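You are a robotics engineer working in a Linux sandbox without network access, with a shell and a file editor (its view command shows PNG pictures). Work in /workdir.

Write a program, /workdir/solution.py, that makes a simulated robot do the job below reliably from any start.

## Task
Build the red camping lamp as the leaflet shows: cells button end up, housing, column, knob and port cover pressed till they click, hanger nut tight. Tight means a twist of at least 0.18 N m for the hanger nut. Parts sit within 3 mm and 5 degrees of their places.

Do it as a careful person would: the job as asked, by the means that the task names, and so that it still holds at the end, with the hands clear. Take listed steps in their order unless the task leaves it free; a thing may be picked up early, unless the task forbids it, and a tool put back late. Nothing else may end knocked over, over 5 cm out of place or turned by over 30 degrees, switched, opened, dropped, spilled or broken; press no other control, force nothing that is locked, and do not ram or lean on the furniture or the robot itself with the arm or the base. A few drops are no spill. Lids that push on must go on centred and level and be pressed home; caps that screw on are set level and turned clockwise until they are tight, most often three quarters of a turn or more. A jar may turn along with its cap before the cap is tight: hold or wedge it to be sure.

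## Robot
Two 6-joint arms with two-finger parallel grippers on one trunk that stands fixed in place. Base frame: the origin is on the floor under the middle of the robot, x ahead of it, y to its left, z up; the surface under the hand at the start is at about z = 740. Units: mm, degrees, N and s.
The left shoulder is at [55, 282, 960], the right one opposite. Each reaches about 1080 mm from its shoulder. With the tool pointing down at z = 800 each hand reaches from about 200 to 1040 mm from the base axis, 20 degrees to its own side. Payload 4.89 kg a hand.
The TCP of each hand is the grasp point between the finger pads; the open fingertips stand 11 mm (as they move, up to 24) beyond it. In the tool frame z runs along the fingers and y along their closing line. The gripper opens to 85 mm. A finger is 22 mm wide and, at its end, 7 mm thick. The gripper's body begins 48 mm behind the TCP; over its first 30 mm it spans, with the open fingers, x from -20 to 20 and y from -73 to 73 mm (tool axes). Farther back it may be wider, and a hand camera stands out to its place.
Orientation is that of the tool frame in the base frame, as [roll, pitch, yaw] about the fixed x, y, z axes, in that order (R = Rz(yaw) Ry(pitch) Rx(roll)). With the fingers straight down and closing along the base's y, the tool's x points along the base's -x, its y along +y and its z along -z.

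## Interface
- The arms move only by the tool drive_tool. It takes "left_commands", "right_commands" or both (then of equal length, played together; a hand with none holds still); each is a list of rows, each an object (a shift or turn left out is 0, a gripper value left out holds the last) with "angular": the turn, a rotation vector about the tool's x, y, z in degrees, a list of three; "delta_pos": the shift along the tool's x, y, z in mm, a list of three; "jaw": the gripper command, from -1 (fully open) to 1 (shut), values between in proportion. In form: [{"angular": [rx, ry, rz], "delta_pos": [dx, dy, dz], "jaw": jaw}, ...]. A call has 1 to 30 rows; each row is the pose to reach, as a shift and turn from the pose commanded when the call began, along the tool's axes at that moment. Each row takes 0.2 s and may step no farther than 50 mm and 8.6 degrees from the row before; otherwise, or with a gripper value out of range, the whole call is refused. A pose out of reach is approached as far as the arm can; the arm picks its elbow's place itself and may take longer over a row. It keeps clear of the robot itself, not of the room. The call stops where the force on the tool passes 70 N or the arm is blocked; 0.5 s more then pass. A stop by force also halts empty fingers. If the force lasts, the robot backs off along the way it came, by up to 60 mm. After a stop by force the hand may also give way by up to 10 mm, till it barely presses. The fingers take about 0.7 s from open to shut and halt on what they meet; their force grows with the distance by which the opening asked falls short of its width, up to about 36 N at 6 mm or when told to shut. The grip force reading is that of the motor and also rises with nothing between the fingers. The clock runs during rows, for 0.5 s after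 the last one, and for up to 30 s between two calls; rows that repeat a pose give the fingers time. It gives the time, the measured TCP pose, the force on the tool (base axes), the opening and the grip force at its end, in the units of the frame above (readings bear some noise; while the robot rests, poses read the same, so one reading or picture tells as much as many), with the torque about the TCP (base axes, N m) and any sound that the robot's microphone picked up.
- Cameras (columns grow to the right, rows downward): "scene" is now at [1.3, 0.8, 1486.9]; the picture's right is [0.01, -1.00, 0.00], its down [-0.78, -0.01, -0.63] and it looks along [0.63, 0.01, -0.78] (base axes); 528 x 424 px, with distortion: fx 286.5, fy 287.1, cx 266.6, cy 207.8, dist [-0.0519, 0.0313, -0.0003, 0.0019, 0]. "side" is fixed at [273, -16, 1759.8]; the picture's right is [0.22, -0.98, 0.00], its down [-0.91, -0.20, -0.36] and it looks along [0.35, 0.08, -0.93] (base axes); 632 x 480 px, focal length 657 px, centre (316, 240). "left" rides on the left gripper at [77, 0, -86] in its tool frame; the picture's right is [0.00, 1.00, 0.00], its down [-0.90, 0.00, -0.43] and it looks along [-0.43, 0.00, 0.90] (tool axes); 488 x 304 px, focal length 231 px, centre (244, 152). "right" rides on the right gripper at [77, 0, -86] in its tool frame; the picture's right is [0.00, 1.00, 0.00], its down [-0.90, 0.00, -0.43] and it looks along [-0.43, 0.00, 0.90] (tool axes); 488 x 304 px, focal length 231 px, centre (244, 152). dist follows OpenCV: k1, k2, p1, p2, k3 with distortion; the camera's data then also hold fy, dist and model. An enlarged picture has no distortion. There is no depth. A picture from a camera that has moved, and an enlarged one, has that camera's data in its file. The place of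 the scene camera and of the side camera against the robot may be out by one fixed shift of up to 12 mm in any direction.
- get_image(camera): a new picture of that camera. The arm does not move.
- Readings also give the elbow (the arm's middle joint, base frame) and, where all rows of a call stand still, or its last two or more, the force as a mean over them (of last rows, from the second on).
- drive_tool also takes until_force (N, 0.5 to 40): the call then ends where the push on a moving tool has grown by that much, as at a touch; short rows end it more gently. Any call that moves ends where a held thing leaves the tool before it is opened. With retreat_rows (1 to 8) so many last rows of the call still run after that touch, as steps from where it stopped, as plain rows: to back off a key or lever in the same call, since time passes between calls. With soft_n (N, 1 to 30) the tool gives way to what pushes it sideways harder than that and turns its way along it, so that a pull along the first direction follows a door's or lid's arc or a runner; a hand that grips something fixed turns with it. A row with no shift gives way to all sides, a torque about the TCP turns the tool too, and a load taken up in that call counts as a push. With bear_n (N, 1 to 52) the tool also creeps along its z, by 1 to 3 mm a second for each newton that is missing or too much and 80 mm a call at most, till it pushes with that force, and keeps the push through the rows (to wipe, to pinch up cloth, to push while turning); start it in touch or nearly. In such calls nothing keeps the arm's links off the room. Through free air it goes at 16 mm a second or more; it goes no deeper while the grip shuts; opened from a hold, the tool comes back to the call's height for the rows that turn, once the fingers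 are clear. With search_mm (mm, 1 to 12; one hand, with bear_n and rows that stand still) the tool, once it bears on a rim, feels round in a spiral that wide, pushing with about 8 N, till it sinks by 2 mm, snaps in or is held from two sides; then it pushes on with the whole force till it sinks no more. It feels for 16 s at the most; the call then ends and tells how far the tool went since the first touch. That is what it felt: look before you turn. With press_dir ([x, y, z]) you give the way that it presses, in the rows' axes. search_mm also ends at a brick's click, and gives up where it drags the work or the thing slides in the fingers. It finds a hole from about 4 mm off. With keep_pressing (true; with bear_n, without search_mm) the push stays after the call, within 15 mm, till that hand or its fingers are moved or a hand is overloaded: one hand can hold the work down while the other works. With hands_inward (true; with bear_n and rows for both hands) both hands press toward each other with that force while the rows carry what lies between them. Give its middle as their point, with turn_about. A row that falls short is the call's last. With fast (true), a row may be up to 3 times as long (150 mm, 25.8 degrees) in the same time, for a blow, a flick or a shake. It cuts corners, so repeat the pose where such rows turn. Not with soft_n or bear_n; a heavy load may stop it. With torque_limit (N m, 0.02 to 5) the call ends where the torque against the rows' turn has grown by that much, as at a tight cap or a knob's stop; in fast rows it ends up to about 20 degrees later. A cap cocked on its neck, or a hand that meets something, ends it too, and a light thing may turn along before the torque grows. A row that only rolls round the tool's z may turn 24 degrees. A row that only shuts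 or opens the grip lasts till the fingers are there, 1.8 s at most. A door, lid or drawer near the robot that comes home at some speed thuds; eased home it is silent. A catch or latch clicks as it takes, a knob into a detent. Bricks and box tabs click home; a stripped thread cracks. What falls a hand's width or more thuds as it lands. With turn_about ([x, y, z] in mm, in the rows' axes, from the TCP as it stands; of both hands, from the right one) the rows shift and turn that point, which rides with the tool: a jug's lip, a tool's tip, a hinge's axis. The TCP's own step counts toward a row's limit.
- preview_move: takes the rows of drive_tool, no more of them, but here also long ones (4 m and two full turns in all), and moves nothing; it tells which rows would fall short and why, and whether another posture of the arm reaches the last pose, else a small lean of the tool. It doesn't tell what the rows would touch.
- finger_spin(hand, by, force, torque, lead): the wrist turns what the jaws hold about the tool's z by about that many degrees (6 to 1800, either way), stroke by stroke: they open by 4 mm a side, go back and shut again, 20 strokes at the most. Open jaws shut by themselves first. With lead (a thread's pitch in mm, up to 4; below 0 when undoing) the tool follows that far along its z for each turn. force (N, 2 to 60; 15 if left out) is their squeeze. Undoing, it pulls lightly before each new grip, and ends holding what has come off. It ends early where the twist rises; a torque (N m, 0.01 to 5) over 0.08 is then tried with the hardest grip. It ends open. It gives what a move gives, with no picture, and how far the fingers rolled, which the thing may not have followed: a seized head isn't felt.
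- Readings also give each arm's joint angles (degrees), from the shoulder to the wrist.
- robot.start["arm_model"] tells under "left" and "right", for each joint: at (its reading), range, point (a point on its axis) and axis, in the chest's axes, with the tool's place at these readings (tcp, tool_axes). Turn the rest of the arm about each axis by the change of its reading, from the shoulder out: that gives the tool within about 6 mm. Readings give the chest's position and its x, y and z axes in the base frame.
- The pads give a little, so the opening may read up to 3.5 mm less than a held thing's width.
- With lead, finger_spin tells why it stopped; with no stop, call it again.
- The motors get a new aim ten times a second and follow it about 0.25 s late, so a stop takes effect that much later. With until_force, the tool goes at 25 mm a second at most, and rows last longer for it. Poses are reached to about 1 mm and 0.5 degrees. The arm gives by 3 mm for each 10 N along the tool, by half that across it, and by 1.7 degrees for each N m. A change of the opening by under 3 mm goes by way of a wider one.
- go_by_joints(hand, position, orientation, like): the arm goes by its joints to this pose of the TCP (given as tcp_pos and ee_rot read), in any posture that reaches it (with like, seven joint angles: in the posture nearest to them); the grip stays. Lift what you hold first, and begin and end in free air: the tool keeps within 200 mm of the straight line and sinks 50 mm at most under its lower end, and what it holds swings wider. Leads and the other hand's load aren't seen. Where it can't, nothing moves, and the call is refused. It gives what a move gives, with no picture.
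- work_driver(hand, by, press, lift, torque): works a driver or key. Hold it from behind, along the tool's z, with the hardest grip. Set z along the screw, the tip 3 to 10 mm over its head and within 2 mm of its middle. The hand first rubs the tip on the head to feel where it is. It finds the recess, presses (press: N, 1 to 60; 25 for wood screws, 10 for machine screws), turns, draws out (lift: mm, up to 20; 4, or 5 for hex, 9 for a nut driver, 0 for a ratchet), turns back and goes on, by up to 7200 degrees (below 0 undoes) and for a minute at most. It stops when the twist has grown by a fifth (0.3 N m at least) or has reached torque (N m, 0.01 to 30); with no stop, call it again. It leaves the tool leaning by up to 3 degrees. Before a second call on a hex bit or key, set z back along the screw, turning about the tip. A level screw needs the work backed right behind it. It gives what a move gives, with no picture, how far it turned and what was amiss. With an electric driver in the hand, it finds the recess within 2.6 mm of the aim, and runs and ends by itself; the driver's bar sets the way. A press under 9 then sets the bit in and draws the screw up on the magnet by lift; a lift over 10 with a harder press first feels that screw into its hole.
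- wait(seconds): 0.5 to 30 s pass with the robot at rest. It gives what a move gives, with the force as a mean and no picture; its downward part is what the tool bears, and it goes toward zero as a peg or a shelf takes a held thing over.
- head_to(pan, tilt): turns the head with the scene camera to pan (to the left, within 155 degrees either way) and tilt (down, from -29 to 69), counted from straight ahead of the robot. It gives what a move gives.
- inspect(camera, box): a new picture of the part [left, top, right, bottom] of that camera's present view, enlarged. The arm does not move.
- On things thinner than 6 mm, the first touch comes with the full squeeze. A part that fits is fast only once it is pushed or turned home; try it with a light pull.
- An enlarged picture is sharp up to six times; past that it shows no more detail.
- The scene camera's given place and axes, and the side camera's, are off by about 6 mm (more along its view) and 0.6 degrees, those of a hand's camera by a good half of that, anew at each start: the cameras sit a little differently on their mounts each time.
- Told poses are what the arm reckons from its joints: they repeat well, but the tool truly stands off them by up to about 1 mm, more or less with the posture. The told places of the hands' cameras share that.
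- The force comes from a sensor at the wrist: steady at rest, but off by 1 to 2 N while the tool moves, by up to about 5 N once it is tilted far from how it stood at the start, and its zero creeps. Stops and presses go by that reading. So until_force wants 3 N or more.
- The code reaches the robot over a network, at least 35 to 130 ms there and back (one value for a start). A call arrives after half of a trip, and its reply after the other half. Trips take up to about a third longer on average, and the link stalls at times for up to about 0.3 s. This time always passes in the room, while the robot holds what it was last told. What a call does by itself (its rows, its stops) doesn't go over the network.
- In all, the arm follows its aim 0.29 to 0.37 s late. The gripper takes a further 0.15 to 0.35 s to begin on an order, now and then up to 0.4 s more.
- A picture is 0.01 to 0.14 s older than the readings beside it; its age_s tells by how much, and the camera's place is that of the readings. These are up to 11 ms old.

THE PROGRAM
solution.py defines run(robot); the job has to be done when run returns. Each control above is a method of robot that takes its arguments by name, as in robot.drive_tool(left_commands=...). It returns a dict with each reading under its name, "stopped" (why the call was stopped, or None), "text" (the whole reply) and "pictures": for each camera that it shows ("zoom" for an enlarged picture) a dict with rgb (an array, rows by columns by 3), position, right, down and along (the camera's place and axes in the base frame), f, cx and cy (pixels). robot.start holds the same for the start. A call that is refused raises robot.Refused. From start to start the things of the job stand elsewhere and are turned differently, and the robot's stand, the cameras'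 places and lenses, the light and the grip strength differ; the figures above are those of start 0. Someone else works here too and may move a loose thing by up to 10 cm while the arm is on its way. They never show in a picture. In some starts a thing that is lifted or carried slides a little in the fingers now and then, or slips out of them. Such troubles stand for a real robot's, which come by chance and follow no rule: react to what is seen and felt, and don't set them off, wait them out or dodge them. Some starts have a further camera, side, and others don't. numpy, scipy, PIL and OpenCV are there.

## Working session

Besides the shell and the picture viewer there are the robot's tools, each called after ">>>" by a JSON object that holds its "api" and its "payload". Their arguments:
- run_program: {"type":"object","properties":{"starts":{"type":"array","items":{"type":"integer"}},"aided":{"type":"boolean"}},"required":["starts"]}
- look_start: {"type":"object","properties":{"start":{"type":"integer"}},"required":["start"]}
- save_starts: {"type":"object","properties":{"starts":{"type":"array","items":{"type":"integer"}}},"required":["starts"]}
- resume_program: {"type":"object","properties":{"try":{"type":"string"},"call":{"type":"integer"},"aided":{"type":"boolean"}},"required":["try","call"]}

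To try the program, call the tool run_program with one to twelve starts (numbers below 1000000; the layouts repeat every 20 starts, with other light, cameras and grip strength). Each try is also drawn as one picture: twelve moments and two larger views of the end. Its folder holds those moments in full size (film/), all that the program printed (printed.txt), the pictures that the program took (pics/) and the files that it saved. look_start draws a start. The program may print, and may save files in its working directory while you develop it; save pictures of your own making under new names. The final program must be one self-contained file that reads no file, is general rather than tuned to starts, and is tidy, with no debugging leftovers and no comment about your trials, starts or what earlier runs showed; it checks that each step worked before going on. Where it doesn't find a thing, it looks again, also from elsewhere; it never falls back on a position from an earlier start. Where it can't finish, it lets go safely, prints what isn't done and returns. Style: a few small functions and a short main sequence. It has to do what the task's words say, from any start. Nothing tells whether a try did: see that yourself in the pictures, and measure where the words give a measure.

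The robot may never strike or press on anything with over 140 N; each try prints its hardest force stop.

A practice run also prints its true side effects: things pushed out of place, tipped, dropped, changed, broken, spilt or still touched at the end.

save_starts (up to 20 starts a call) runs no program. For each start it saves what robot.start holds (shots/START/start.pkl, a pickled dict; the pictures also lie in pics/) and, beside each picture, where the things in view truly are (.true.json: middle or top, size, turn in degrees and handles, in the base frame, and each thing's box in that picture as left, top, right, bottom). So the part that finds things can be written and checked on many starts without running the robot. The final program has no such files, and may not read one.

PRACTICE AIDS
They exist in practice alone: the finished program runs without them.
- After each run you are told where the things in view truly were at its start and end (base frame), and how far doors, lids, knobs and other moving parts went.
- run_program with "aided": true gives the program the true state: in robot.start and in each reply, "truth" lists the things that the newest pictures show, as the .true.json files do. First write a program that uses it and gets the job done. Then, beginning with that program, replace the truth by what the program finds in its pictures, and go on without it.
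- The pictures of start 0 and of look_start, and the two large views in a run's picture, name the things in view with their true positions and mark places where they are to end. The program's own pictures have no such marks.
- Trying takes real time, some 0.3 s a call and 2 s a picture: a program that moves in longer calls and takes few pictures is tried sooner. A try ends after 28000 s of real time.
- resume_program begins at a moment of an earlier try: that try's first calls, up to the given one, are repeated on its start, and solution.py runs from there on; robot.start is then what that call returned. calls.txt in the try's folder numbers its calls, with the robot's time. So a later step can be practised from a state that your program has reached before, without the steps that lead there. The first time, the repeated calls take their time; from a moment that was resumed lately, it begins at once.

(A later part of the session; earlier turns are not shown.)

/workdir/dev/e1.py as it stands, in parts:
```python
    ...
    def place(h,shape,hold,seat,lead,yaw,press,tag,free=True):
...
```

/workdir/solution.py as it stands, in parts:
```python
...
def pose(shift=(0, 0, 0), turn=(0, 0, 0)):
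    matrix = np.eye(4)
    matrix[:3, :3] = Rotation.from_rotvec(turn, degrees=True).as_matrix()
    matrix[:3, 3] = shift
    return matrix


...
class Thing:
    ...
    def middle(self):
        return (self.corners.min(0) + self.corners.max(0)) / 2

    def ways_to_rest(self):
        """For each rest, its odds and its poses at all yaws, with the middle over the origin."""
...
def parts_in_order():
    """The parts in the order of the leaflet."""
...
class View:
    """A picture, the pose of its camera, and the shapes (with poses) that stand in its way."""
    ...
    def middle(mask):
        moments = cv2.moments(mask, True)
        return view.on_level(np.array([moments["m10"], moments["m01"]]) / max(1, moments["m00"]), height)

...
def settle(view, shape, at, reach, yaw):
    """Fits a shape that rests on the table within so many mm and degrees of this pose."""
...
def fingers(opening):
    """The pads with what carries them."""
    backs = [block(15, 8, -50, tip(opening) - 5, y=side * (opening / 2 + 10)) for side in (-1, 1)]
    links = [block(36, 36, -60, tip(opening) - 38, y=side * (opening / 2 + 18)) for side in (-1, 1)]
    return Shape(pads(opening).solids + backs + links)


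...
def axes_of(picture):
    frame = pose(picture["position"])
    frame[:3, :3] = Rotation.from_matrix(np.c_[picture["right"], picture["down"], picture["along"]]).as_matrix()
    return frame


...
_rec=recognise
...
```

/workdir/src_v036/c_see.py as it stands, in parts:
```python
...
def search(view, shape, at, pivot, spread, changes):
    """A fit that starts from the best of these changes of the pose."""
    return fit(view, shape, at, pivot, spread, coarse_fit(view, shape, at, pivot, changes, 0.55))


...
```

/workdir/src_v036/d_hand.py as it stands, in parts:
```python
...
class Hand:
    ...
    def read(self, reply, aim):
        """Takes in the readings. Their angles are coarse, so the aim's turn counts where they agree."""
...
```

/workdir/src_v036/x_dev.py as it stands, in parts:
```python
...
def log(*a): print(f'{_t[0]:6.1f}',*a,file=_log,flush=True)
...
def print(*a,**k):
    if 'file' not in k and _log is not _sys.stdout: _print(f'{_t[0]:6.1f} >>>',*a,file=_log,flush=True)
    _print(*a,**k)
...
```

```bash
cd /workdir; cat src/c_see.py
```

```text
# ---------------------------------------------------------------- measuring in pictures

class View:
    """A picture, the pose of its camera, and the shapes (with poses) that stand in its way."""

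    def __init__(self, picture, camera, blockers=()):
        self.camera, self.blockers, self.clear = camera, list(blockers), None
        self.rgb = picture["rgb"].astype(np.float32)
        self.smooth = cv2.GaussianBlur(self.rgb, (0, 0), 0.8)
        self.size = np.array(self.rgb.shape[1::-1])
        self.focal, self.centre = picture["f"], np.array([picture["cx"], picture["cy"]]) - 0.5

    def project(self, points, frame=np.eye(4)):
        local = apply(inv(self.camera) @ frame, points)
        return local[..., :2] / local[..., 2:].clip(1) * self.focal + self.centre

    def scale(self, point):
        """Pixels for each mm at this point."""
        return self.focal / apply(inv(self.camera), point)[2]

    def on_level(self, pixels, height):
        """The points at this height that show in these pixels."""
        eye, rays = self.camera[:3, 3], (pixels - self.centre) / self.focal @ self.camera[:3, :2].T + self.camera[:3, 2]
        return eye + rays * (height - eye[2]) / rays[..., 2:]

    def covered(self, groups, at=np.eye(4), margin=0):
        """The mask of the pixels that these groups of points enclose."""
        mask = np.zeros(self.size[::-1], np.uint8)
        for points in groups:
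            outline = cv2.convexHull((self.project(points, at).clip(-9e3, 9e3) * 8).astype(np.int32))
            cv2.fillConvexPoly(mask, outline, 1, shift=3)
            if margin:
                cv2.polylines(mask, [outline], True, 1, round(2 * margin), shift=3)
        return mask

    def silhouette(self, shape, at, margin=0):
        return self.covered(map(np.vstack, shape.solids), at, margin)

    def table_points(self):
        bare = cv2.erode((self.colours < 0).astype(np.uint8), np.ones((13, 13)))
        return self.on_level(4 * np.argwhere(bare[::4, ::4])[:, ::-1], TABLE)

    def begin_search(self, table, blockers=()):
        """Clears the pixels between these points of the table, except for the blockers'."""
        ahead = table[apply(inv(self.camera), table)[:, 2] > 100]
        self.clear = self.covered([ahead] if len(ahead) else [])
        for blocker in (*self.blockers, *blockers):
            self.block(*blocker)

    def block(self, shape, at):
        self.clear &= ~self.silhouette(shape, at, 3)

    @cached_property
    def colours(self):
        """For each pixel the index of its colour, or -1 for the table and the pale fringes of warm colours."""
        red, green, blue = np.log(self.smooth + 4).transpose(2, 0, 1)
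        tones = np.dstack([blue - red, green - (red + blue) / 2, green])
        table = (np.abs(tones - (0.21, 0.02, 5.0)) < (0.14, 0.05, 0.6)).all(2)
        usual = np.median(tones[table], axis=0) if table.any() else np.array([0.2, 0.02, 5.0])
        table &= (np.abs(tones - usual) < (0.06, 0.04, 0.5)).all(2)
        blurred = cv2.blur(np.dstack([(tones - usual) * table[..., None], table]).astype(np.float32), (41, 41))
        tones -= usual + blurred[..., :3] / (blurred[..., 3:] + 0.02)
        plain = ((tones > (-0.07, -0.06, -0.36)) & (tones < (0.12, 0.06, 0.2))).all(2)
        misfit = [(((tones - tone) * (1, 2.5, 0.6)) ** 2).sum(2) for tone in COLOURS.values()]
        index = np.argmin(misfit, axis=0)
        warm = cv2.dilate(np.isin(index, WARM).astype(np.uint8), np.ones((5, 5))) > 0
        return np.where(plain | warm & (index == PALE), -1, index)

    def showing(self, colours):
        wanted = np.array([name in colours for name in COLOURS] + [False], np.uint8)
        return wanted[self.colours] & self.clear

    def edges(self, shape, at):
        """The shape's edge points that show in the picture, their pixels and the normals there."""
        eye = self.camera[:3, 3]
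        step = 4 / self.scale(apply(at, shape.corners.mean(0)))
        points, ways = shape.edges(apply(inv(at), eye), step)
        pixels = self.project(points, at)
        seen = ((pixels > 4) & (pixels < self.size - 5)).all(1)
        for blocker, frame in self.blockers:
            seen &= ~blocker.hides(apply(inv(frame) @ at, points), apply(inv(frame), eye), 0.4)
        normals = (self.project(points + 0.1 * ways, at) - pixels)[:, ::-1] * [1, -1]
        normals /= norm(normals, axis=1, keepdims=True) + 1e-9
        return points[seen], pixels[seen], normals[seen]

    def find_edges(self, pixels, normals, reach):
        """How far along each normal the picture has an edge, and how strong that is."""
        offsets = np.arange(-reach - 2, reach + 2.1, 0.5)
        lines = pixels[:, None] + offsets[:, None] * normals[:, None]
        aside = (normals[:, ::-1] * [1.5, -1.5])[:, None]
        profile = sum(sampled(self.smooth, lines + side * aside) for side in (-1, 0, 1)) / 3
        slope = norm(profile[:, 4:] - profile[:, :-4], axis=2) / 2
        before, here, after, offsets = slope[:, :-2], slope[:, 1:-1], slope[:, 2:], offsets[3:-3]
        merit = ((here >= before) & (here > after)) * np.sqrt(here) * np.exp(-(offsets / reach) ** 2)
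        best = np.arange(len(pixels)), merit.argmax(1)
        bend = np.minimum(before - 2 * here + after, -1e-6)
        return (offsets + 0.25 * (before - after) / bend)[best], here[best] * (merit[best] > 0)


def sampled(image, pixels):
    return cv2.remap(image, pixels.astype(np.float32), None, cv2.INTER_LINEAR,
                     borderMode=cv2.BORDER_REPLICATE)


def varied(at, pivot, change):
    """The pose after a shift and turn along the pivot frame's axes."""
    return pivot @ pose(change[:3], change[3:]) @ inv(pivot) @ at


def grid(x=(0,), y=(0,), z=(0,), rx=(0,), ry=(0,), rz=(0,)):
    """All changes of a pose that are made of these shifts and turns."""
    return np.array(list(product(x, y, z, rx, ry, rz)), float)


def coarse_fit(view, shape, at, pivot, changes, blur):
    """Of these changes of the pose, the one that lays the shape's edges best on the picture's."""
    points, _, normals = view.edges(shape, at)
    if len(points) < 10:
        return np.zeros(6)
    points, normals = (part[::len(part) // 150 + 1] for part in (points, normals))
    sigma = max(1.0, blur * view.scale(apply(at, points.mean(0))))
    image = cv2.GaussianBlur(view.rgb, (0, 0), sigma)
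    turns = Rotation.from_rotvec(changes[:, 3:], degrees=True).as_matrix()
    pixels = view.project(apply(inv(pivot) @ at, points) @ turns.transpose(0, 2, 1) + changes[:, None, :3], pivot)
    slope = norm(sampled(image, pixels + sigma * normals) - sampled(image, pixels - sigma * normals), axis=2)
    return changes[np.minimum(slope, 30).sum(1).argmax()]


Fit = namedtuple("Fit", "at share merit")


def fit(view, shape, at, pivot, spread, change=None, reaches=(1.5, 1.0, 0.6, 0.4, 0.3)):
    """Lays the shape's edges on the picture's. The spread tells how far the pose may be off,
    along and about the pivot's axes. Gives the pose, the share of edge points that were found,
    and by how many those outnumber the others."""
    spread = np.maximum(spread, 1e-3)
    change = np.zeros(6) if change is None else change.copy()
    for reach in reaches:
        now = varied(at, pivot, change)
        points, pixels, normals = view.edges(shape, now)
        if len(points) < 10:
            return Fit(at, 0.0, -np.inf)
        scale = view.scale(apply(now, points.mean(0)))
        found, strength = view.find_edges(pixels, normals, max(2, round(reach * scale)))
        rates = np.array([((view.project(points, varied(at, pivot, change + 0.01 * axis)) - pixels)
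                           * normals).sum(1) / 0.01 for axis in np.eye(6)]).T
        trust = np.clip((strength - 2) / 8, 0, 1) * min(1, 30 / len(points)) / (0.3 + 0.03 * scale) ** 2
        step = np.zeros(6)
        for _ in range(6):
            weights = trust / (1 + ((found - rates @ step) / max(0.6, reach * scale / 3)) ** 2)
            prior = 1 / (spread ** 2 + ((change + step) / 3) ** 2)
            step = np.linalg.solve(rates.T @ (rates * weights[:, None]) + np.diag(prior),
                                   rates.T @ (found * weights) - prior * change)
        change += step
    met = (np.abs(found - rates @ step) < max(1.0, 0.25 * scale)) & (strength > 2.5)
    return Fit(varied(at, pivot, change), met.mean(), (2 * met - 1).sum())


def search(view, shape, at, pivot, spread, changes):
    """A fit that starts from the best of these changes of the pose."""
    return fit(view, shape, at, pivot, spread, coarse_fit(view, shape, at, pivot, changes, 0.55))


# ---------------------------------------------------------------- finding things

def matches(view, thing):
    """For each patch of the thing's colours and each way it may rest: the rest's odds and a pose."""
    mask = cv2.morphologyEx(view.showing(thing.colours), cv2.MORPH_CLOSE, np.ones((5, 5)))
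    for outline in cv2.findContours(mask, cv2.RETR_EXTERNAL, cv2.CHAIN_APPROX_SIMPLE)[0]:
        if cv2.contourArea(outline) < 20:
            continue
        patch = cv2.drawContours(np.zeros_like(mask), [outline], 0, 1, -1) & view.clear
        for odds, poses in thing.ways_to_rest():
            overlap, at = best(covering(view, thing.shape, at, patch) for at in poses)
            if overlap > 0.3:
                yield odds, at


def covering(view, shape, at, patch):
    """Slides the shape over the table till it covers the patch. Gives their overlap and the pose."""
    def middle(mask):
        moments = cv2.moments(mask, True)
        return view.on_level(np.array([moments["m10"], moments["m01"]]) / max(1, moments["m00"]), height)

    height = TABLE + min(30, np.ptp(apply(at, shape.corners)[:, 2]) / 2)
    aim = middle(patch)
    at = pose((*aim[:2], 0)) @ at
    for _ in range(4):
        mask = view.silhouette(shape, at) & view.clear
        overlap = cv2.countNonZero(mask & patch) / max(1, cv2.countNonZero(mask | patch))
        shift = aim - middle(mask)
        if overlap < 0.1 or norm(shift) < 1.5:
            break
        at = pose(shift) @ at
    return overlap, at


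def likeness(views, masks, shape, at):
    """How well the masks fill the shape's silhouettes and stay out of a band round them, up to 1.
    Being hidden, or in few views, counts a little against it."""
    counts = [(0, 40, 0, 0, 40)]
    for view, mask in zip(views, masks):
        whole = view.silhouette(shape, at)
        if cv2.countNonZero(whole):
            band = view.silhouette(shape, at, 6 * view.scale(at[:3, 3])) & view.clear & ~whole
            areas = whole & mask, whole & view.clear, whole, band & mask, band
            counts.append([cv2.countNonZero(area) for area in areas])
    filled, shown, whole, spilt, band = np.sum(counts, axis=0)
    return filled / (0.8 * shown + 0.2 * whole + 0.5 * whole / max(1, len(counts) - 1)) - spilt / band


def climb(rate, shape, at, axes):
    """Shifts and turns the shape along these of the six axes while its rating grows. Gives the rating and the pose."""
    score, step = rate(at), shape.size / 6
    while step > 1:
        pivot = pose(apply(at, shape.corners).mean(0))
        changes = np.diag([step] * 3 + [150 * step / shape.size] * 3)[axes]
        rival, moved = best((rate(moved), moved) for moved in (varied(at, pivot, c) for c in (*changes, *-changes)))
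        score, at, step = (rival, moved, step) if rival > score else (score, at, step / 2)
    return score, at


def find(views, thing):
    """The rating and the pose on the table, or None, in which the thing fits its colours in all views best."""
    rate = partial(likeness, views, [view.showing(thing.colours) for view in views], thing.shape)
    guesses = [match for view in views for match in matches(view, thing)]
    guesses += [] if thing.at is None else [(1.6, thing.at)]
    guesses.sort(key=lambda guess: -guess[0] * rate(guess[1]))
    climbed = [(odds, *climb(rate, thing.shape, at, [0, 1, 5])) for odds, at in guesses[:4]]
    return best([(0.2, None)] + [(odds * score, at) for odds, score, at in climbed])


def claim(views, thing, reach=None):
    """Tells whether the thing is found, within this reach of its last pose. If so, its pixels leave the search."""
    thing.rating, at = find(views, thing)
    if at is None or reach and apart(at, thing.at)[0] > reach:
        return False
    thing.at = at
    for view in views:
        view.block(thing.shape, at)
    return True


def hot_spots(views, masks, table, blur):
    """The points over the table on which the masks of the most views agree."""
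    low, high = table.min(0), table.max(0)
    points = np.moveaxis(np.mgrid[low[0]:high[0]:6, low[1]:high[1]:6, TABLE + 6:TABLE + 200:6], 0, -1)
    votes = sum(sampled(np.pad(cv2.GaussianBlur(mask - np.float32(0.1) * view.clear, (0, 0), blur), 1),
                        view.project(points.reshape(len(points), -1, 3)) + 1) for view, mask in zip(views, masks))
    return points.reshape(-1, 3)[votes.ravel().argsort()[-500:]]


def find_astray(views, part, table, lamp):
    """The rating and the pose, on the lamp or on something low, in which the part fits its colour best."""
    def rated(at):
        corners = apply(at, shape.corners[::3])
        off_lamp = lamp.shape.distance(apply(inv(lamp.at), corners)).min()
        afloat = min(off_lamp - 10, corners[:, 2].min() - TABLE - 25)
        return likeness(views, masks, shape, at) - max(0, -off_lamp - 2, afloat) / 50, at

    shape, chance, middle = part.shape, np.random.default_rng(0), pose(part.shape.corners.mean(0))
    masks = [cv2.morphologyEx(view.showing(part.colours[:1]), cv2.MORPH_OPEN, np.ones((3, 3))) for view in views]
    guesses = [rated(pose(spot, chance.uniform(-180, 180, 3)) @ inv(middle))
               for spot in hot_spots(views, masks, table, shape.size / 10)]
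    for step in np.geomspace(0.2, 0.01, 14):
        guesses = sorted(guesses, key=lambda guess: guess[0])[-round(3 + 100 * step):]
        changes = chance.normal(0, step, (len(guesses), 8, 6)) * np.repeat([shape.size, 200], 3)
        guesses = [best([guess] + [rated(varied(guess[1], guess[1] @ middle, change)) for change in tries])
                   for guess, tries in zip(guesses, changes)]
    return best(guesses)


def settle(view, shape, at, reach, yaw):
    """Fits a shape that rests on the table within so many mm and degrees of this pose."""
    pivot = pose(apply(at, shape.corners).mean(0))
    step = max(0.7, reach / 10)
    shifts = np.arange(-reach, reach + 0.1, step)
    change = coarse_fit(view, shape, at, pivot, grid(shifts, shifts, rz=np.linspace(-yaw, yaw, 5)), 0.6 * step)
    return fit(view, shape, at, pivot, (reach, reach, 0.2, 0, 0, yaw), change, (2 * step, step, 0.6, 0.4, 0.3))


def recognise(view, thing):
    """Of all ways in which the thing may rest near its expected place, the one that fits best."""
    place, fits = pose((*thing.middle[:2], 0)), []
    for odds, poses in thing.ways_to_rest():
        reach = 8 if abs(poses[0][2, 2]) > 0.9 else max(8, thing.shape.size / 7)
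        fits += [(odds, settle(view, thing.shape, place @ at, reach, 6 * (len(poses) > 1))) for at in poses]
    return best((odds * found.merit, found) for odds, found in fits)[1]
```

```bash
cd /workdir; grep -n "cover" runs/037_start154/log.txt | cut -c1-220 | head -60; ls runs/037_start154 | head -150; cat dev/ev.sh
```

```text
5:  36.6   survey leafl[1010   33] base[715  41] stand[629 241] colum[727 -85] diffu[ 837 -350] housi[758 417] cell[733 251] cell[640 291] hood[ 722 -202] board[856 139]! nut[ 607 -105] ring[865 -82] knob[609   6] cone[ 
60: 168.3   plan port cover right hand_over w 4.4 d 6.5 lean 0 cost 1.1 at [ 658. -118.  748.]
61: 171.9    recognise port cover [ 657.82 -118.37  734.94] [ 0.  -0.   6.8] off [ -0.1  -0.6 -21.1] 0.88 174
62: 171.9   plan port cover right None w 12.0 d 7.0 lean 0 cost 1.9 at [ 658. -118.  743.]
63: 176.5    recognise port cover [ 658.03 -118.36  734.59] [ 0.  -0.   6.6] off [ 0.2  0.  -0.4] 0.9 171
70: 193.8   lined up port cover gap 9.4 err [-0.31 -0.31] hold [-0.15  0.46 34.25] [ -0.2 179.8  -0.1] lamp [715.41  40.28 740.68] [  -0.    -0.  -124.4]
73: 197.3   pressed port cover gap 0.2
calls.txt
film
film.png
log.txt
pics
printed.txt
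solution.py
v001_rec_base.jpg
v002_rec_cell.jpg
v003_check_lamp.jpg
v004_check_hold.jpg
v005_check_hold.jpg
v006_check_lamp.jpg
v007_mount.jpg
v008_rec_cell.jpg
v009_check_lamp.jpg
v010_check_hold.jpg
v011_check_hold.jpg
v012_check_lamp.jpg
v013_mount.jpg
v014_rec_board.jpg
v015_check_hold.jpg
v016_check_hold.jpg
v017_hand_over.jpg
v018_check_lamp.jpg
v019_check_hold.jpg
v020_check_hold.jpg
v021_check_lamp.jpg
v022_mount.jpg
v023_rec_cover.jpg
v024_rec_cover.jpg
v025_check_lamp.jpg
v026_check_hold.jpg
v027_check_hold.jpg
v028_check_lamp.jpg
v029_mount.jpg
v030_rec_knob.jpg
v031_check_lamp.jpg
v032_check_hold.jpg
v033_check_hold.jpg
v034_check_lamp.jpg
v035_mount.jpg
v036_rec_housing.jpg
v037_check_lamp.jpg
v038_check_hold.jpg
v039_check_hold.jpg
v040_check_lamp.jpg
v041_mount.jpg
v042_rec_column.jpg
v043_check_lamp.jpg
v044_check_hold.jpg
v045_check_hold.jpg
v046_check_lamp.jpg
v047_mount.jpg
v048_rec_ring.jpg
v049_check_hold.jpg
v050_check_hold.jpg
v051_check_lamp.jpg
v052_check_lamp.jpg
v053_mount.jpg
v054_rec_cone.jpg
v055_rec_base.jpg
v056_rec_cone.jpg
v057_check_hold.jpg
v058_check_hold.jpg
v059_check_lamp.jpg
v060_check_lamp.jpg
v061_mount.jpg
v062_rec_diffuser.jpg
v063_check_hold.jpg
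v064_check_hold.jpg
v065_check_lamp.jpg
v066_mount.jpg
v067_rec_hood.jpg
v068_check_hold.jpg
v069_check_hold.jpg
v070_check_lamp.jpg
v071_mount.jpg
v072_rec_nut.jpg
v073_check_hold.jpg
v074_check_hold.jpg
v075_check_lamp.jpg
v076_mount.jpg
#!/bin/bash
# ev.sh run t0 t1: compact log
awk -v a=$2 -v b=$3 '$1>=a && $1<=b' runs/$1/log.txt | grep -v "move {} " | sed -e 's/stopped in row \([0-9]*\) ([a-z]* hand): /STOP\1 /' -e "s/the force on the tool changed by as much as was asked.*/touch/" -e 's/  */ /g' -e 's/np.float64//; s/array//' | grep -v "${4:-recognise base\|find_on_lamp\| survey }" | cut -c1-${5:-170}
```

```bash
cd /workdir; dev/ev.sh 037_start154 165 205 zzz 230; cd runs/037_start154; python3 ../../mont.py 3 1 v023*.jpg v024*.jpg v026*.jpg v027*.jpg v028*.jpg v029*.jpg; ls ../../pics/a.png pics | head -3; cat ../../mont.py
```

```text
 165.2 r press {'bear_n': 10} [710.5 65.6 813.7] roll 62 F [-0.9 -1. 10. ] Mz 0.01 w 30.0 
 165.2 pressed board gap -0.3
 167.0 r set_opening {} [710.4 65.6 813.8] roll 62 F [ 0.6 -0.1 0.3] Mz 0.01 w 39.6 
 168.3 fit mount change [ 0.59 -0.35 0.09] [ 0.7 1.3 -0.4] share 0.91 396
 168.3 plan port cover right hand_over w 4.4 d 6.5 lean 0 cost 1.1 at [ 658. -118. 748.]
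 171.9 recognise port cover [ 657.82 -118.37 734.94] [ 0. -0. 6.8] off [ -0.1 -0.6 -21.1] 0.88 174
 171.9 plan port cover right None w 12.0 d 7.0 lean 0 cost 1.9 at [ 658. -118. 743.]
 176.5 recognise port cover [ 658.03 -118.36 734.59] [ 0. -0. 6.6] off [ 0.2 0. -0.4] 0.9 171
 182.1 r move {'until_force': 4} [ 658.4 -118.9 768.3] err [ 0.4 -0.5 -0.1] roll 9 F [0.8 0.2 0.2] Mz 0.01 w 21.6 
 183.6 r set_opening {} [ 658.4 -118.9 768.3] roll 9 F [1. 0.1 0.1] Mz 0.02 w 12.0 
 188.6 fit check_lamp change [ 0. 0.04 -0.13] [-0. 0. 0.] share 0.84 329
 190.1 fit check_hold change [ 0.36 0.31 -0.54] [ 0.2 -0.1 -0.1] share 0.67 85
 190.1 fit check_hold change [-2.1 -3.87 3.87] [-8. 5.5 0.3] share 0.64 64
 190.1 fit check_lamp change [-0. 0.01 -0.02] [-0. -0. 0.] share 0.81 201
 193.8 lined up port cover gap 9.4 err [-0.31 -0.31] hold [-0.15 0.46 34.25] [ -0.2 179.8 -0.1] lamp [715.41 40.28 740.68] [ -0. -0. -124.4]
 195.4 r move {'until_force': 4} [709.1 -4.7 794.2] err [-0.2 -0.1 8.3] roll -33 F [0.8 0.2 1.4] Mz 0.01 w 12.0 STOP5 touch
 197.3 r press {'bear_n': 10} [709.4 -4.5 794.1] roll -33 F [-0.5 -0.8 8.4] Mz 0.01 w 12.0 
 197.3 pressed port cover gap 0.2
 199.3 r press {'bear_n': 20} [710.1 -4.3 793.8] roll -33 F [-1.7 -1.7 19.4] Mz -0.01 w 12.0 
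 201.2 r press {'bear_n': 30} [711.1 -3.9 793.7] roll -33 F [-3.5 -1.1 28.8] Mz 0.01 w 12.0 
 203.4 r set_opening {} [711.9 -3.9 794. ] roll -33 F [0.5 0.2 0. ] Mz 0.01 w 20.8 
../../pics/a.png

pics:
import sys
from PIL import Image, ImageDraw
import os
def mont(files,out,cols=3,scale=1.0):
    ims=[Image.open(f).convert('RGB') for f in files]
    w=int(max(i.width for i in ims)*scale); h=int(max(i.height for i in ims)*scale)
    W=Image.new('RGB',(w*cols,h*((len(ims)+cols-1)//cols)))
    for i,(f,im) in enumerate(zip(files,ims)):
        if scale!=1: im=im.resize((int(im.width*scale),int(im.height*scale)),Image.LANCZOS)
        ImageDraw.Draw(im).text((2,2),os.path.basename(f),fill=(255,255,0))
        W.paste(im,((i%cols)*w,(i//cols)*h))
    W.save(out)
if __name__=='__main__':
    mont(sys.argv[3:],'pics/a.png',int(sys.argv[1]),float(sys.argv[2]))
```

```bash
cd /workdir; python3 mont.py 3 1 runs/037_start154/v02[3-46-9]*.jpg; python3 -c "
from PIL import Image; print(Image.open('/workdir/pics/a.png').size)"
```

```text
(1464, 608)
```

View /workdir/pics/a.png

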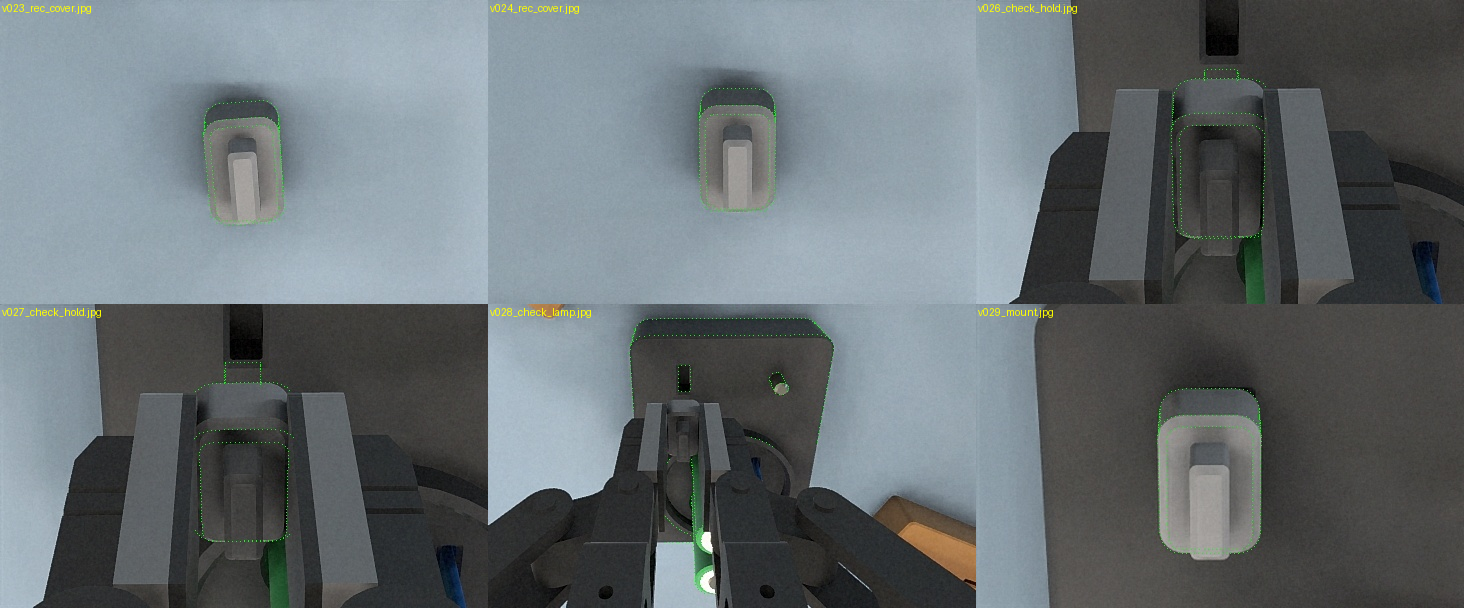

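```bash
cd /workdir; python3 - <<'E'
import glob,re,collections
import numpy as np
cnt=collections.Counter(); zs=collections.defaultdict(list)
for f in sorted(glob.glob('runs/0[23]*/log.txt')):
    L=open(f).read().split('\n')
    for i,l in enumerate(L):
        m=re.search(r'pressed (port cover|knob|housing|column) gap (\S+)',l)
        if m:
            j=i
            while j>0 and 'lined up' not in L[j] and 'plan ' not in L[j]: j-=1
            k=i
            while k<len(L)-1 and 'set_opening' not in L[k] and '>>>' not in L[k]: k+=1
            s=any('snap' in x for x in L[j:k+1])
            cnt[m[1],s]+=1
            if not s: print(f,l, '|', L[k][:100])
        m=re.search(r'recognise (.*?) \[(.*?)\] \[(.*?)\] off \[.*?\] (\S+) (\S+)',l)
        if m and f>'runs/035':
            p=np.array(m[2].split(),float); r=np.array(m[3].split(),float)
            if np.hypot(*r[:2])<10: zs[m[1]].append((p[2]-740,float(m[4]),f[5:-8]))
print(cnt)
for k,v in zs.items():
    z=np.array([a[0] for a in v]); print(k,len(z),z.min().round(1),np.percentile(z,[5,50,95]).round(1),z.max().round(1),[a for a in v if abs(a[0]-np.median(z))>2])
E
```

```text
runs/021_start48/log.txt  325.3   pressed knob gap 0.4 |  327.1       l set_opening {} [494.4  16.2 798.4]  roll 7 F [-0.6  0.   0.2] Mz 0.01 w 29.4 
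runs/021_start48/log.txt  394.7   pressed knob gap 0.3 |  396.4       l set_opening {} [492.8  14.6 798.6]  roll 6 F [-0.2 -1.1  0.4] Mz 0.01 w 29.4 
runs/031_start219/log.txt 1150.5   pressed column gap -0.1 | 1152.7       l set_opening {} [519.1  66.6 899.6]  roll 0 F [-0.1  0.8 -0.7] Mz 0.01 w 27.6 
runs/037_start154/log.txt  197.3   pressed port cover gap 0.2 |  203.4       r set_opening {} [711.9  -3.9 794. ]  roll -33 F [0.5 0.2 0. ] Mz 0.01 w 20.8 
Counter({('knob', True): 46, ('port cover', True): 45, ('housing', True): 44, ('column', True): 43, ('knob', False): 2, ('column', False): 1, ('port cover', False): 1})
base 41 -0.3 [0.  0.2 0.7] 1.4 []
first cell 25 -0.2 [-0.2 -0.1  0. ] 0.0 []
second cell 26 -0.4 [-0.3 -0.1  0. ] 0.0 []
port cover 26 -5.4 [-3.8  0.   0.1] 0.1 [(np.float64(-5.059999999999945), 0.88, '037_start154'), (np.float64(-5.409999999999968), 0.9, '037_start154')]
knob 24 0.0 [0.  0.2 0.3] 0.3 []
housing 26 0.1 [0.2 0.5 1.6] 1.7 []
column 24 7.0 [7.  7.1 7.2] 7.2 []
ring 28 -0.0 [-0.   0.2  0.6] 1.0 []
cone 25 0.0 [0.2 0.4 0.9] 1.3 []
diffuser 30 0.1 [0.4 1.  1.7] 2.1 []
hood 25 -0.1 [0.1 0.6 1.5] 1.6 []
nut 27 -0.1 [-0.1  0.1  0.3] 0.4 []
```

```bash
cd /workdir; cat dev/t_hold.py; cat src/a_geo.py; grep -oh "heard[^|]*" runs/03*/log.txt | sed 's/[0-9.]\+/N/g' | sort | uniq -c | sort -rn | head; ls runs/037_start154/pics | head -50 | tr '\n' ' '
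```

```text
import sys,re,glob,json,cv2,collections; sys.path[:0]=['/workdir','/workdir/dev']
import solution as S, numpy as np
np.set_printoptions(suppress=True,linewidth=200)
def nums(s): return [float(x) for x in re.findall(r'-?\d+\.?\d*(?:e[-+]?\d+)?',s)]
def cases(pat):
  for r in sorted(glob.glob('/workdir/runs/'+pat)):
    L=open(r+'/log.txt').read().split('\n'); mounts={}
    calls=[(int(l.split()[0]),float(l.split()[1])) for l in open(r+'/calls.txt') if 'inspect' in l]
    for i,l in enumerate(L):
        if 'calibrate' in l: v=nums(l[7:]); mounts[l.split()[2][0]]=S.CAMERA@S.pose(v[:3],v[3:6])
        m=re.search(r'lined up (.*) gap.*hold (.*) lamp',l)
        if not m: continue
        v=nums(m[2]); t=float([x for x in L[:i] if 'check_hold' in x][-1][:6]); so=[x for x in L[:i] if 'set_opening' in x and 'w ' in x]
        nxt=next(x for x in L[i:] if 'until_force' in x); side=nxt.split()[1]; w=float(re.search(r' w (\S+)',nxt)[1])
        n=next(k for k,(c,tt) in enumerate(calls) if tt>=t-.05); f=sorted(glob.glob(f'{r}/pics/*_zoom.png'))[n]
        p=json.load(open(f[:-3]+'json')); p['rgb']=cv2.imread(f)[...,::-1]
        yield r.split('/')[-1],m[1],S.pose(v[:3],v[3:6]),S.View(p,mounts[side],[(S.fingers(w),np.eye(4))]),w
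if __name__=='__main__':
  d=collections.defaultdict(list)
  for r,n,h,view,w in cases('035_*'): d[n].append([*h[:3,3],*np.degrees(h[:2,2])])
  for n,v in d.items(): print(f'{n:12}',len(v),'median',np.median(v,0).round(2),'mad',(1.48*np.median(np.abs(v-np.median(v,0)),0)).round(2))
"""Builds the camping lamp. Lengths are in mm, angles in degrees, poses are 4 x 4 matrices."""
from collections import namedtuple
from contextlib import suppress
from dataclasses import dataclass, field
from functools import cached_property, lru_cache, partial
from itertools import product

import cv2
import numpy as np
from numpy.linalg import inv, norm
from scipy.spatial import ConvexHull
from scipy.spatial.transform import Rotation

TABLE = 740.0


class Failed(Exception):
    """A step did not work."""


# ---------------------------------------------------------------- poses and shapes

def pose(shift=(0, 0, 0), turn=(0, 0, 0)):
    matrix = np.eye(4)
    matrix[:3, :3] = Rotation.from_rotvec(turn, degrees=True).as_matrix()
    matrix[:3, 3] = shift
    return matrix


def level(shift, yaw=0.0):
    return pose(shift, (0, 0, yaw))


def yaws(step, span=360):
    return [level((0, 0, 0), yaw) for yaw in range(0, span, step)]


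def top_down(place, yaw=0.0):
    """The pose of a tool that points straight down."""
    return level(place, yaw) @ pose(turn=(0, 180, 0))


def raised(frame, by):
    return pose((0, 0, by)) @ frame


def apply(frame, points):
    return np.asarray(points, float) @ frame[:3, :3].T + frame[:3, 3]


def turn_of(frame):
    return Rotation.from_matrix(frame[:3, :3]).as_rotvec(degrees=True)


def apart(first, second):
    """The distance and the angle between two poses."""
    change = inv(first) @ second
    return np.array([norm(change[:3, 3]), norm(turn_of(change))])


def heading(vector):
    return np.degrees(np.arctan2(vector[1], vector[0]))


def circle(radius, z, x=0.0, y=0.0, corners=40):
    angles = np.arange(corners) * 2 * np.pi / corners
    return np.c_[x + radius * np.cos(angles), y + radius * np.sin(angles), np.full(corners, z)]


def oblong(width, depth, z, x=0.0, y=0.0, rounding=0.0):
    points = []
    for quarter, (sx, sy) in enumerate([(1, 1), (-1, 1), (-1, -1), (1, -1)]):
        for angle in (quarter + np.linspace(0, 1, 5 if rounding else 1)) * np.pi / 2:
            points.append([x + sx * (width / 2 - rounding) + rounding * np.cos(angle),
                           y + sy * (depth / 2 - rounding) + rounding * np.sin(angle), z])
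    return np.array(points)


def cylinder(radius, bottom, top, top_radius=None, **place):
    return circle(radius, bottom, **place), circle(top_radius or radius, top, **place)


def block(width, depth, bottom, top, **place):
    return oblong(width, depth, bottom, **place), oblong(width, depth, top, **place)


def upright(outline):
    """Stands a level outline up in the x-z plane: y becomes z and z becomes -y."""
    return apply(pose(turn=(90, 0, 0)), outline)


class Shape:
    """Convex solids, each between two outlines, and further outlines that show on them."""

    def __init__(self, solids, marks=()):
        self.solids, self.marks = list(solids), list(marks)
        self.outlines = [line for solid in self.solids for line in solid] + self.marks
        self.corners = np.vstack([np.vstack(solid) for solid in self.solids])
        self.size = np.ptp(self.corners, axis=0).max()
        self.planes = [np.unique(ConvexHull(np.vstack(solid)).equations.round(4), axis=0)
                       for solid in self.solids]

    @cached_property
    def points(self):
        """Points along all edges."""
        lines = [(line, np.roll(line, -1, 0)) for line in self.outlines] + self.solids
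        return np.vstack([np.linspace(start, end, int(norm(end - start, axis=1).max() / 6) + 2).reshape(-1, 3)
                          for start, end in lines])

    def joined(self, other, at):
        return Shape(self.solids + [[apply(at, line) for line in solid] for solid in other.solids],
                     self.marks + [apply(at, line) for line in other.marks])

    def distance(self, points):
        """How far each point lies outside the shape, at the least."""
        return np.min([(points @ p[:, :3].T + p[:, 3]).max(1) for p in self.planes], axis=0)

    def hides(self, points, eye, margin=-0.15):
        """Which points lie behind or inside the shape, seen from the eye."""
        hidden = np.zeros(len(points), bool)
        for planes in self.planes:
            rate = (eye - points) @ planes[:, :3].T + 1e-9
            meets = (margin - points @ planes[:, :3].T - planes[:, 3]) / rate
            enters, leaves = np.where(rate < 0, meets, 0), np.where(rate > 0, meets, 1)
            hidden |= enters.max(1).clip(0) < leaves.min(1)
        return hidden

    def edges(self, eye, step):
        """Points on the edges that the eye sees, and the edges' directions there."""
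        starts, ends = list(self.outlines), [np.roll(line, -1, 0) for line in self.outlines]
        for low, high in self.solids:
            facing = (np.cross(np.roll(low, -1, 0) - low, high - low) * (eye - low)).sum(1) > 0
            border = facing != np.roll(facing, 1)
            starts.append(low[border])
            ends.append(high[border])
        starts = np.vstack(starts)
        spans = np.vstack(ends) - starts
        lengths = norm(spans, axis=1)
        total = np.r_[0, lengths.cumsum()]
        along = np.arange(step / 2, total[-1], step)
        index = np.searchsorted(total, along) - 1
        ways = spans[index] / lengths[index, None]
        points = starts[index] + ways * (along - total[index])[:, None]
        seen = ~self.hides(points, eye)
        return points[seen], ways[seen]


def crowding(shape, at, others, room=15.0):
    """A cost for coming nearer to the others (shapes with poses) than this; infinite where they touch."""
    cost = 0.0
    corners = apply(at, shape.corners)
    for other, frame in others:
        box = apply(frame, other.corners)
        if max((box.min(0) - corners.max(0)).max(), (corners.min(0) - box.max(0)).max()) < room:
            gap = min(room, other.distance(apply(inv(frame) @ at, shape.points)).min(),
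                      shape.distance(apply(inv(at) @ frame, other.points)).min())
            cost += (room / gap - 1) if gap > 1 else np.inf
    return cost


def best(rated):
    """Of pairs of a rating and a value, the one with the highest rating."""
    return max(rated, key=lambda pair: pair[0])


def cheapest(options, cost):
    """The option with the least cost, or None if all costs are infinite."""
    return best([(-np.inf, None)] + [(-cost(option), option) for option in options])[1]

     95 heard: snap 
     59 heard: thud
     11 heard: snap
      3 heard: thud, thud
000_left.json 000_left.png 000_right.json 000_right.png 000_scene.json 000_scene.png 000_side.json 000_side.png 002_zoom.json 002_zoom.png 003_zoom.json 003_zoom.png 006_zoom.json 006_zoom.png 007_zoom.json 007_zoom.png 009_zoom.json 009_zoom.png 011_zoom.json 011_zoom.png 014_zoom.json 014_zoom.png 016_zoom.json 016_zoom.png 018_zoom.json 018_zoom.png 021_zoom.json 021_zoom.png 025_zoom.json 025_zoom.png 027_zoom.json 027_zoom.png 029_zoom.json 029_zoom.png 032_zoom.json 032_zoom.png 034_zoom.json 034_zoom.png 036_zoom.json 036_zoom.png 040_zoom.json 040_zoom.png 043_zoom.json 043_zoom.png 050_zoom.json 050_zoom.png 053_zoom.json 053_zoom.png 054_zoom.json 054_zoom.png 
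```

```bash
cd /workdir; cat > dev/t_rec.py <<'E'
import sys,re,glob,json,cv2,collections; sys.path[:0]=['/workdir','/workdir/dev']
import solution as S, numpy as np
from multiprocessing import Pool
S._DRAW=False; S.log=lambda *a:None
np.set_printoptions(suppress=True,linewidth=200)
def nums(s): return [float(x) for x in re.findall(r'-?\d+\.?\d*(?:e[-+]?\d+)?',s)]
def cases(pats,names):
  for r in sorted(sum((glob.glob('/workdir/runs/'+p) for p in pats),[])):
    L=open(r+'/log.txt').read().split('\n'); mounts={}
    calls=[(int(l.split()[0]),float(l.split()[1]),l) for l in open(r+'/calls.txt') if 'inspect' in l]
    files=sorted(glob.glob(f'{r}/pics/*_zoom.png'),key=lambda f:int(f.split('/')[-1].split('_')[0]))
    if len(files)!=len(calls): continue
    for i,l in enumerate(L):
        if 'calibrate' in l: v=nums(l[7:]); mounts[l.split()[2][0]]=S.pose(v[:3],v[3:6])
        m=re.search(r'recognise (.*?) (\[.*)',l)
        if not m or names and m[1].split()[-1] not in names: continue
        v=nums(m[2]); t=float(l[:7])
        n=next(k for k,c in enumerate(calls) if c[1]>=t-.05)
        side='l' if 'left' in calls[n][2] else 'r'
        yield r.split('/')[-1],t,m[1],v,files[n],mounts[side]
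def load(c):
    r,t,name,v,f,mount=c
    p=json.load(open(f[:-3]+'json')); p['rgb']=cv2.imread(f)[...,::-1]
    cam=S.axes_of(p); view=S.View(p,cam@mount,[(S.fingers(30),cam@S.inv(S.CAMERA))])
    thing=next(x for x in S.parts_in_order() if x.name==name); thing.at=S.pose(v[:3],v[3:6])
    return view,thing
def one(c):
    view,thing=load(c); place=S.pose((*thing.middle[:2],0)); out=[]
    for odds,poses in thing.ways_to_rest():
        reach = 8 if abs(poses[0][2, 2]) > 0.9 else max(8, thing.shape.size / 7)
        fs=[(S.settle(view,thing.shape,place@at,reach,6*(len(poses)>1)),at) for at in poses]
        f,at=max(fs,key=lambda f:f[0].merit)
        out.append(f'{f.merit:4d} ({f.share:.2f} dz{f.at[2,3]-at[2,3]:5.1f})')
    r=S._rec(view,thing)
    return f'{c[0]:13}{c[1]:7.1f} {c[2][-7:]:8} was {thing.at[2,2]:4.1f} {c[3][9]:.2f} now {r.at[2,2]:4.1f} {r.share:.2f} | '+' '.join(out)
if __name__=='__main__':
    cs=[c for c in cases(sys.argv[1].split(','),sys.argv[2].split(',')) if c[2]!='base']
    with Pool() as P:
        for s in P.imap(one,cs): print(s)
E
head -3 runs/037_start154/calls.txt; nproc; time python3 dev/t_rec.py '02[013]_*,03[5-7]_*' cover
```

```text
1 3.0 s drive_tool
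2 3.0 s inspect
3 3.4 s inspect
2Traceback (most recent call last):
  File "/workdir/dev/t_rec.py", line 37, in <module>
    cs=[c for c in cases(sys.argv[1].split(','),sys.argv[2].split(',')) if c[2]!='base']
                   ~~~~~^^^^^^^^^^^^^^^^^^^^^^^^^^^^^^^^^^^^^^^^^^^^^^^
  File "/workdir/dev/t_rec.py", line 20, in cases
    yield r.split('/')[-1],t,m[1],v,files[n],mounts[side]
                                             ~~~~~~^^^^^^
KeyError: 'r'

real	0m1.337s
user	0m0.739s
sys	0m0.142s
```

```bash
cd /workdir; cat runs/037_start154/pics/053_zoom.json; python3 - <<'E'
import re
s=open('/workdir/dev/t_rec.py').read()
s=s.replace("side='l' if 'left' in calls[n][2] else 'r'","pl=[x for x in L[:i] if ' plan ' in x]\n        if not pl or m[1]=='base': continue\n        side='l' if ' left ' in pl[-1] else 'r'")
open('/workdir/dev/t_rec.py','w').write(s)
E
time python3 dev/t_rec.py '02[013]_*,03[5-7]_*' cover
```

```text
{"position": [666.0, 87.1, 948.1], "right": [0.3343, 0.9424, 0.0035], "down": [0.848, -0.3025, 0.4352], "along": [0.4113, -0.1425, -0.9003], "f": 638.5, "cx": 262.0, "cy": 85.7, "age_s": 0.096}Traceback (most recent call last):
  File "/workdir/dev/t_rec.py", line 39, in <module>
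    cs=[c for c in cases(sys.argv[1].split(','),sys.argv[2].split(',')) if c[2]!='base']
                   ~~~~~^^^^^^^^^^^^^^^^^^^^^^^^^^^^^^^^^^^^^^^^^^^^^^^
  File "/workdir/dev/t_rec.py", line 22, in cases
    yield r.split('/')[-1],t,m[1],v,files[n],mounts[side]
                                             ~~~~~~^^^^^^
KeyError: 'l'

real	0m0.563s
user	0m0.509s
sys	0m0.083s
```

```bash
cd /workdir; grep -L "calibrate left" runs/02[013]_*/log.txt runs/03[5-7]_*/log.txt | tr '\n' ' '; time python3 dev/t_rec.py '03[5-7]_*' cover
```

```text
runs/020_start53/log.txt runs/020_start54/log.txt runs/020_start58/log.txt runs/020_start60/log.txt runs/021_start42/log.txt runs/021_start43/log.txt runs/021_start45/log.txt runs/021_start48/log.txt runs/021_start56/log.txt runs/021_start73/log.txt runs/023_start64/log.txt runs/023_start65/log.txt runs/023_start69/log.txt runs/023_start70/log.txt runs/023_start75/log.txt runs/023_start77/log.txt 035_start84    166.9 t cover  was  1.0 0.93 now  1.0 0.93 |  200 (0.93 dz  0.0)  -23 (0.45 dz  0.0)  -85 (0.37 dz  0.0)  -13 (0.48 dz  0.0)
035_start86    178.5 t cover  was  1.0 0.98 now  1.0 0.99 |  226 (0.99 dz  0.0)  -23 (0.45 dz  0.0)  -17 (0.47 dz  0.0)   29 (0.55 dz  0.0)
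035_start87    191.8 t cover  was  1.0 0.96 now  1.0 0.96 |  209 (0.96 dz  0.1)  -17 (0.46 dz  0.0)  -41 (0.44 dz  0.0)  -30 (0.44 dz  0.0)
035_start91    179.9 t cover  was  1.0 0.96 now  1.0 0.97 |  216 (0.97 dz  0.0)  -37 (0.42 dz -0.0)  -23 (0.47 dz  0.0)  -15 (0.48 dz  0.0)
035_start91    243.9 t cover  was  1.0 0.63 now  1.0 0.64 |   65 (0.64 dz  0.0)  -11 (0.48 dz  0.0)   49 (0.59 dz -0.1)    2 (0.50 dz  0.0)
035_start91    249.5 t cover  was  0.0 0.72 now  0.0 0.73 |    8 (0.52 dz -0.0)  -19 (0.46 dz -0.0)  151 (0.73 dz -0.0)   66 (0.60 dz -0.0)
035_start91    256.9 t cover  was  0.0 0.78 now -0.0 0.76 |   96 (0.70 dz  0.0)   50 (0.60 dz -0.0)  148 (0.76 dz  0.0)   15 (0.52 dz -0.0)
035_start91    396.6 t cover  was  0.0 0.70 now -0.0 0.68 |   14 (0.53 dz -0.1)  -63 (0.37 dz  0.0)   93 (0.68 dz  0.0)  -31 (0.44 dz -0.0)
035_start91    402.0 t cover  was -0.0 0.75 now -0.0 0.75 |  -38 (0.43 dz -0.0)  -63 (0.38 dz -0.0)  141 (0.75 dz  0.0)  -31 (0.45 dz -0.0)
035_start92    174.6 t cover  was  1.0 0.96 now  1.0 0.96 |  214 (0.96 dz  0.0)   -7 (0.49 dz  0.0)  -47 (0.43 dz  0.0)   22 (0.54 dz  0.0)
035_start99    175.0 t cover  was  1.0 0.95 now  1.0 0.95 |  193 (0.95 dz  0.0)   30 (0.56 dz  6.4)  -22 (0.46 dz -0.0)  -20 (0.46 dz  0.1)
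036_start140   182.4 t cover  was  1.0 0.95 now  1.0 0.95 |  195 (0.95 dz  0.1)  -28 (0.44 dz  0.0)  -46 (0.42 dz  0.0)  -29 (0.45 dz  0.0)
036_start141   239.3 t cover  was  1.0 0.97 now  1.0 0.97 |  213 (0.97 dz  0.2)  -37 (0.42 dz -0.0)  -71 (0.39 dz  0.0)  -12 (0.48 dz  0.0)
036_start142   174.1 t cover  was  1.0 0.98 now  1.0 0.99 |  252 (0.99 dz  0.1)    6 (0.51 dz -0.1)  -14 (0.48 dz -0.0)  -84 (0.38 dz  0.0)
036_start142   200.9 t cover  was  1.0 0.92 now  1.0 0.92 |  183 (0.92 dz  0.0)  -37 (0.42 dz  0.0) -116 (0.33 dz -0.0)  -37 (0.43 dz  0.0)
036_start143   163.8 t cover  was  1.0 1.00 now  1.0 0.99 |  226 (0.99 dz  0.1)  -16 (0.47 dz  0.0)  -73 (0.38 dz  0.0)  -15 (0.47 dz -0.0)
036_start145   215.2 t cover  was  1.0 0.94 now  1.0 0.93 |  195 (0.93 dz  0.1)   -6 (0.49 dz -0.0)  -52 (0.40 dz -0.0)  -16 (0.47 dz  0.0)
036_start148   274.9 t cover  was  1.0 0.96 now  1.0 0.97 |  217 (0.97 dz  0.1)  -10 (0.48 dz -0.0)    2 (0.50 dz  0.0)    5 (0.51 dz  0.0)
036_start149   170.8 t cover  was  1.0 0.99 now  1.0 0.99 |  227 (0.99 dz  0.1)  -29 (0.44 dz  0.0)  -22 (0.47 dz  0.0)    9 (0.52 dz  0.0)
036_start150   162.4 t cover  was  1.0 0.94 now  1.0 0.94 |  206 (0.94 dz  0.0)  -49 (0.40 dz  0.0)  -67 (0.38 dz  0.0)  -36 (0.43 dz -0.0)
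037_start153   185.0 t cover  was  0.0 0.77 now  0.0 0.77 |  116 (0.74 dz -0.2)  -67 (0.38 dz -0.0)  163 (0.77 dz  0.0)  -10 (0.48 dz  0.0)
037_start154   171.9 t cover  was  1.0 0.88 now  1.0 0.89 |  178 (0.89 dz -5.0)  120 (0.73 dz  0.0)   61 (0.59 dz  0.0)   91 (0.64 dz -0.0)
037_start154   176.5 t cover  was  1.0 0.90 now  1.0 0.90 |  171 (0.90 dz -5.1)   88 (0.67 dz  0.1)   33 (0.55 dz -0.0)   76 (0.63 dz  0.0)
037_start155   160.1 t cover  was  1.0 0.98 now  1.0 0.98 |  218 (0.98 dz  0.1)  -22 (0.45 dz  0.0)  -26 (0.46 dz  0.0)  -14 (0.48 dz -0.0)
037_start156   197.1 t cover  was  1.0 0.95 now  1.0 0.95 |  212 (0.95 dz  0.1)  -55 (0.38 dz  0.0)  -45 (0.41 dz  0.0)  -40 (0.43 dz -0.0)
037_start156   202.7 t cover  was  1.0 0.97 now  1.0 0.97 |  218 (0.97 dz  0.1)  -37 (0.42 dz  0.0)  -39 (0.43 dz  0.0)  -18 (0.47 dz -0.0)
037_start156   223.3 t cover  was  1.0 0.96 now  1.0 0.96 |  200 (0.96 dz  0.1)  -53 (0.39 dz -0.0)  -49 (0.42 dz  0.0)  -46 (0.42 dz  0.0)
037_start157   174.7 t cover  was  1.0 1.00 now  1.0 0.99 |  228 (0.99 dz  0.0)    0 (0.50 dz  0.1)  -49 (0.43 dz 20.4)    7 (0.51 dz  0.0)
037_start158   209.3 t cover  was  1.0 0.94 now  1.0 0.95 |  209 (0.95 dz  0.0)   -4 (0.49 dz  0.0)  -81 (0.37 dz  0.0)    4 (0.51 dz  0.0)
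037_start165   217.6 t cover  was  1.0 0.94 now  1.0 0.94 |  210 (0.94 dz  0.1)  -53 (0.39 dz  0.0)   -9 (0.49 dz  0.0)    9 (0.52 dz  0.0)
037_start173   187.5 t cover  was -0.0 0.78 now -0.0 0.78 |   27 (0.56 dz -0.0)  -48 (0.40 dz  0.0)  155 (0.78 dz -0.0)    4 (0.51 dz  0.0)
037_start173   194.2 t cover  was  0.0 0.78 now  0.0 0.79 |   30 (0.56 dz -0.0)  -71 (0.36 dz -0.0)  170 (0.79 dz  0.0)  -63 (0.40 dz  0.0)
037_start174   175.3 t cover  was -1.0 0.92 now -1.0 0.68 |   66 (0.64 dz -0.0)   91 (0.68 dz  0.0)  -10 (0.49 dz  0.0)   53 (0.58 dz -0.0)
037_start178   204.0 t cover  was  1.0 0.96 now  1.0 0.96 |  212 (0.96 dz  0.0)  -22 (0.45 dz  0.0)  -52 (0.42 dz  0.0)    1 (0.50 dz  0.0)
real	2m27.538s
user	3m44.320s
sys	0m45.226s
```

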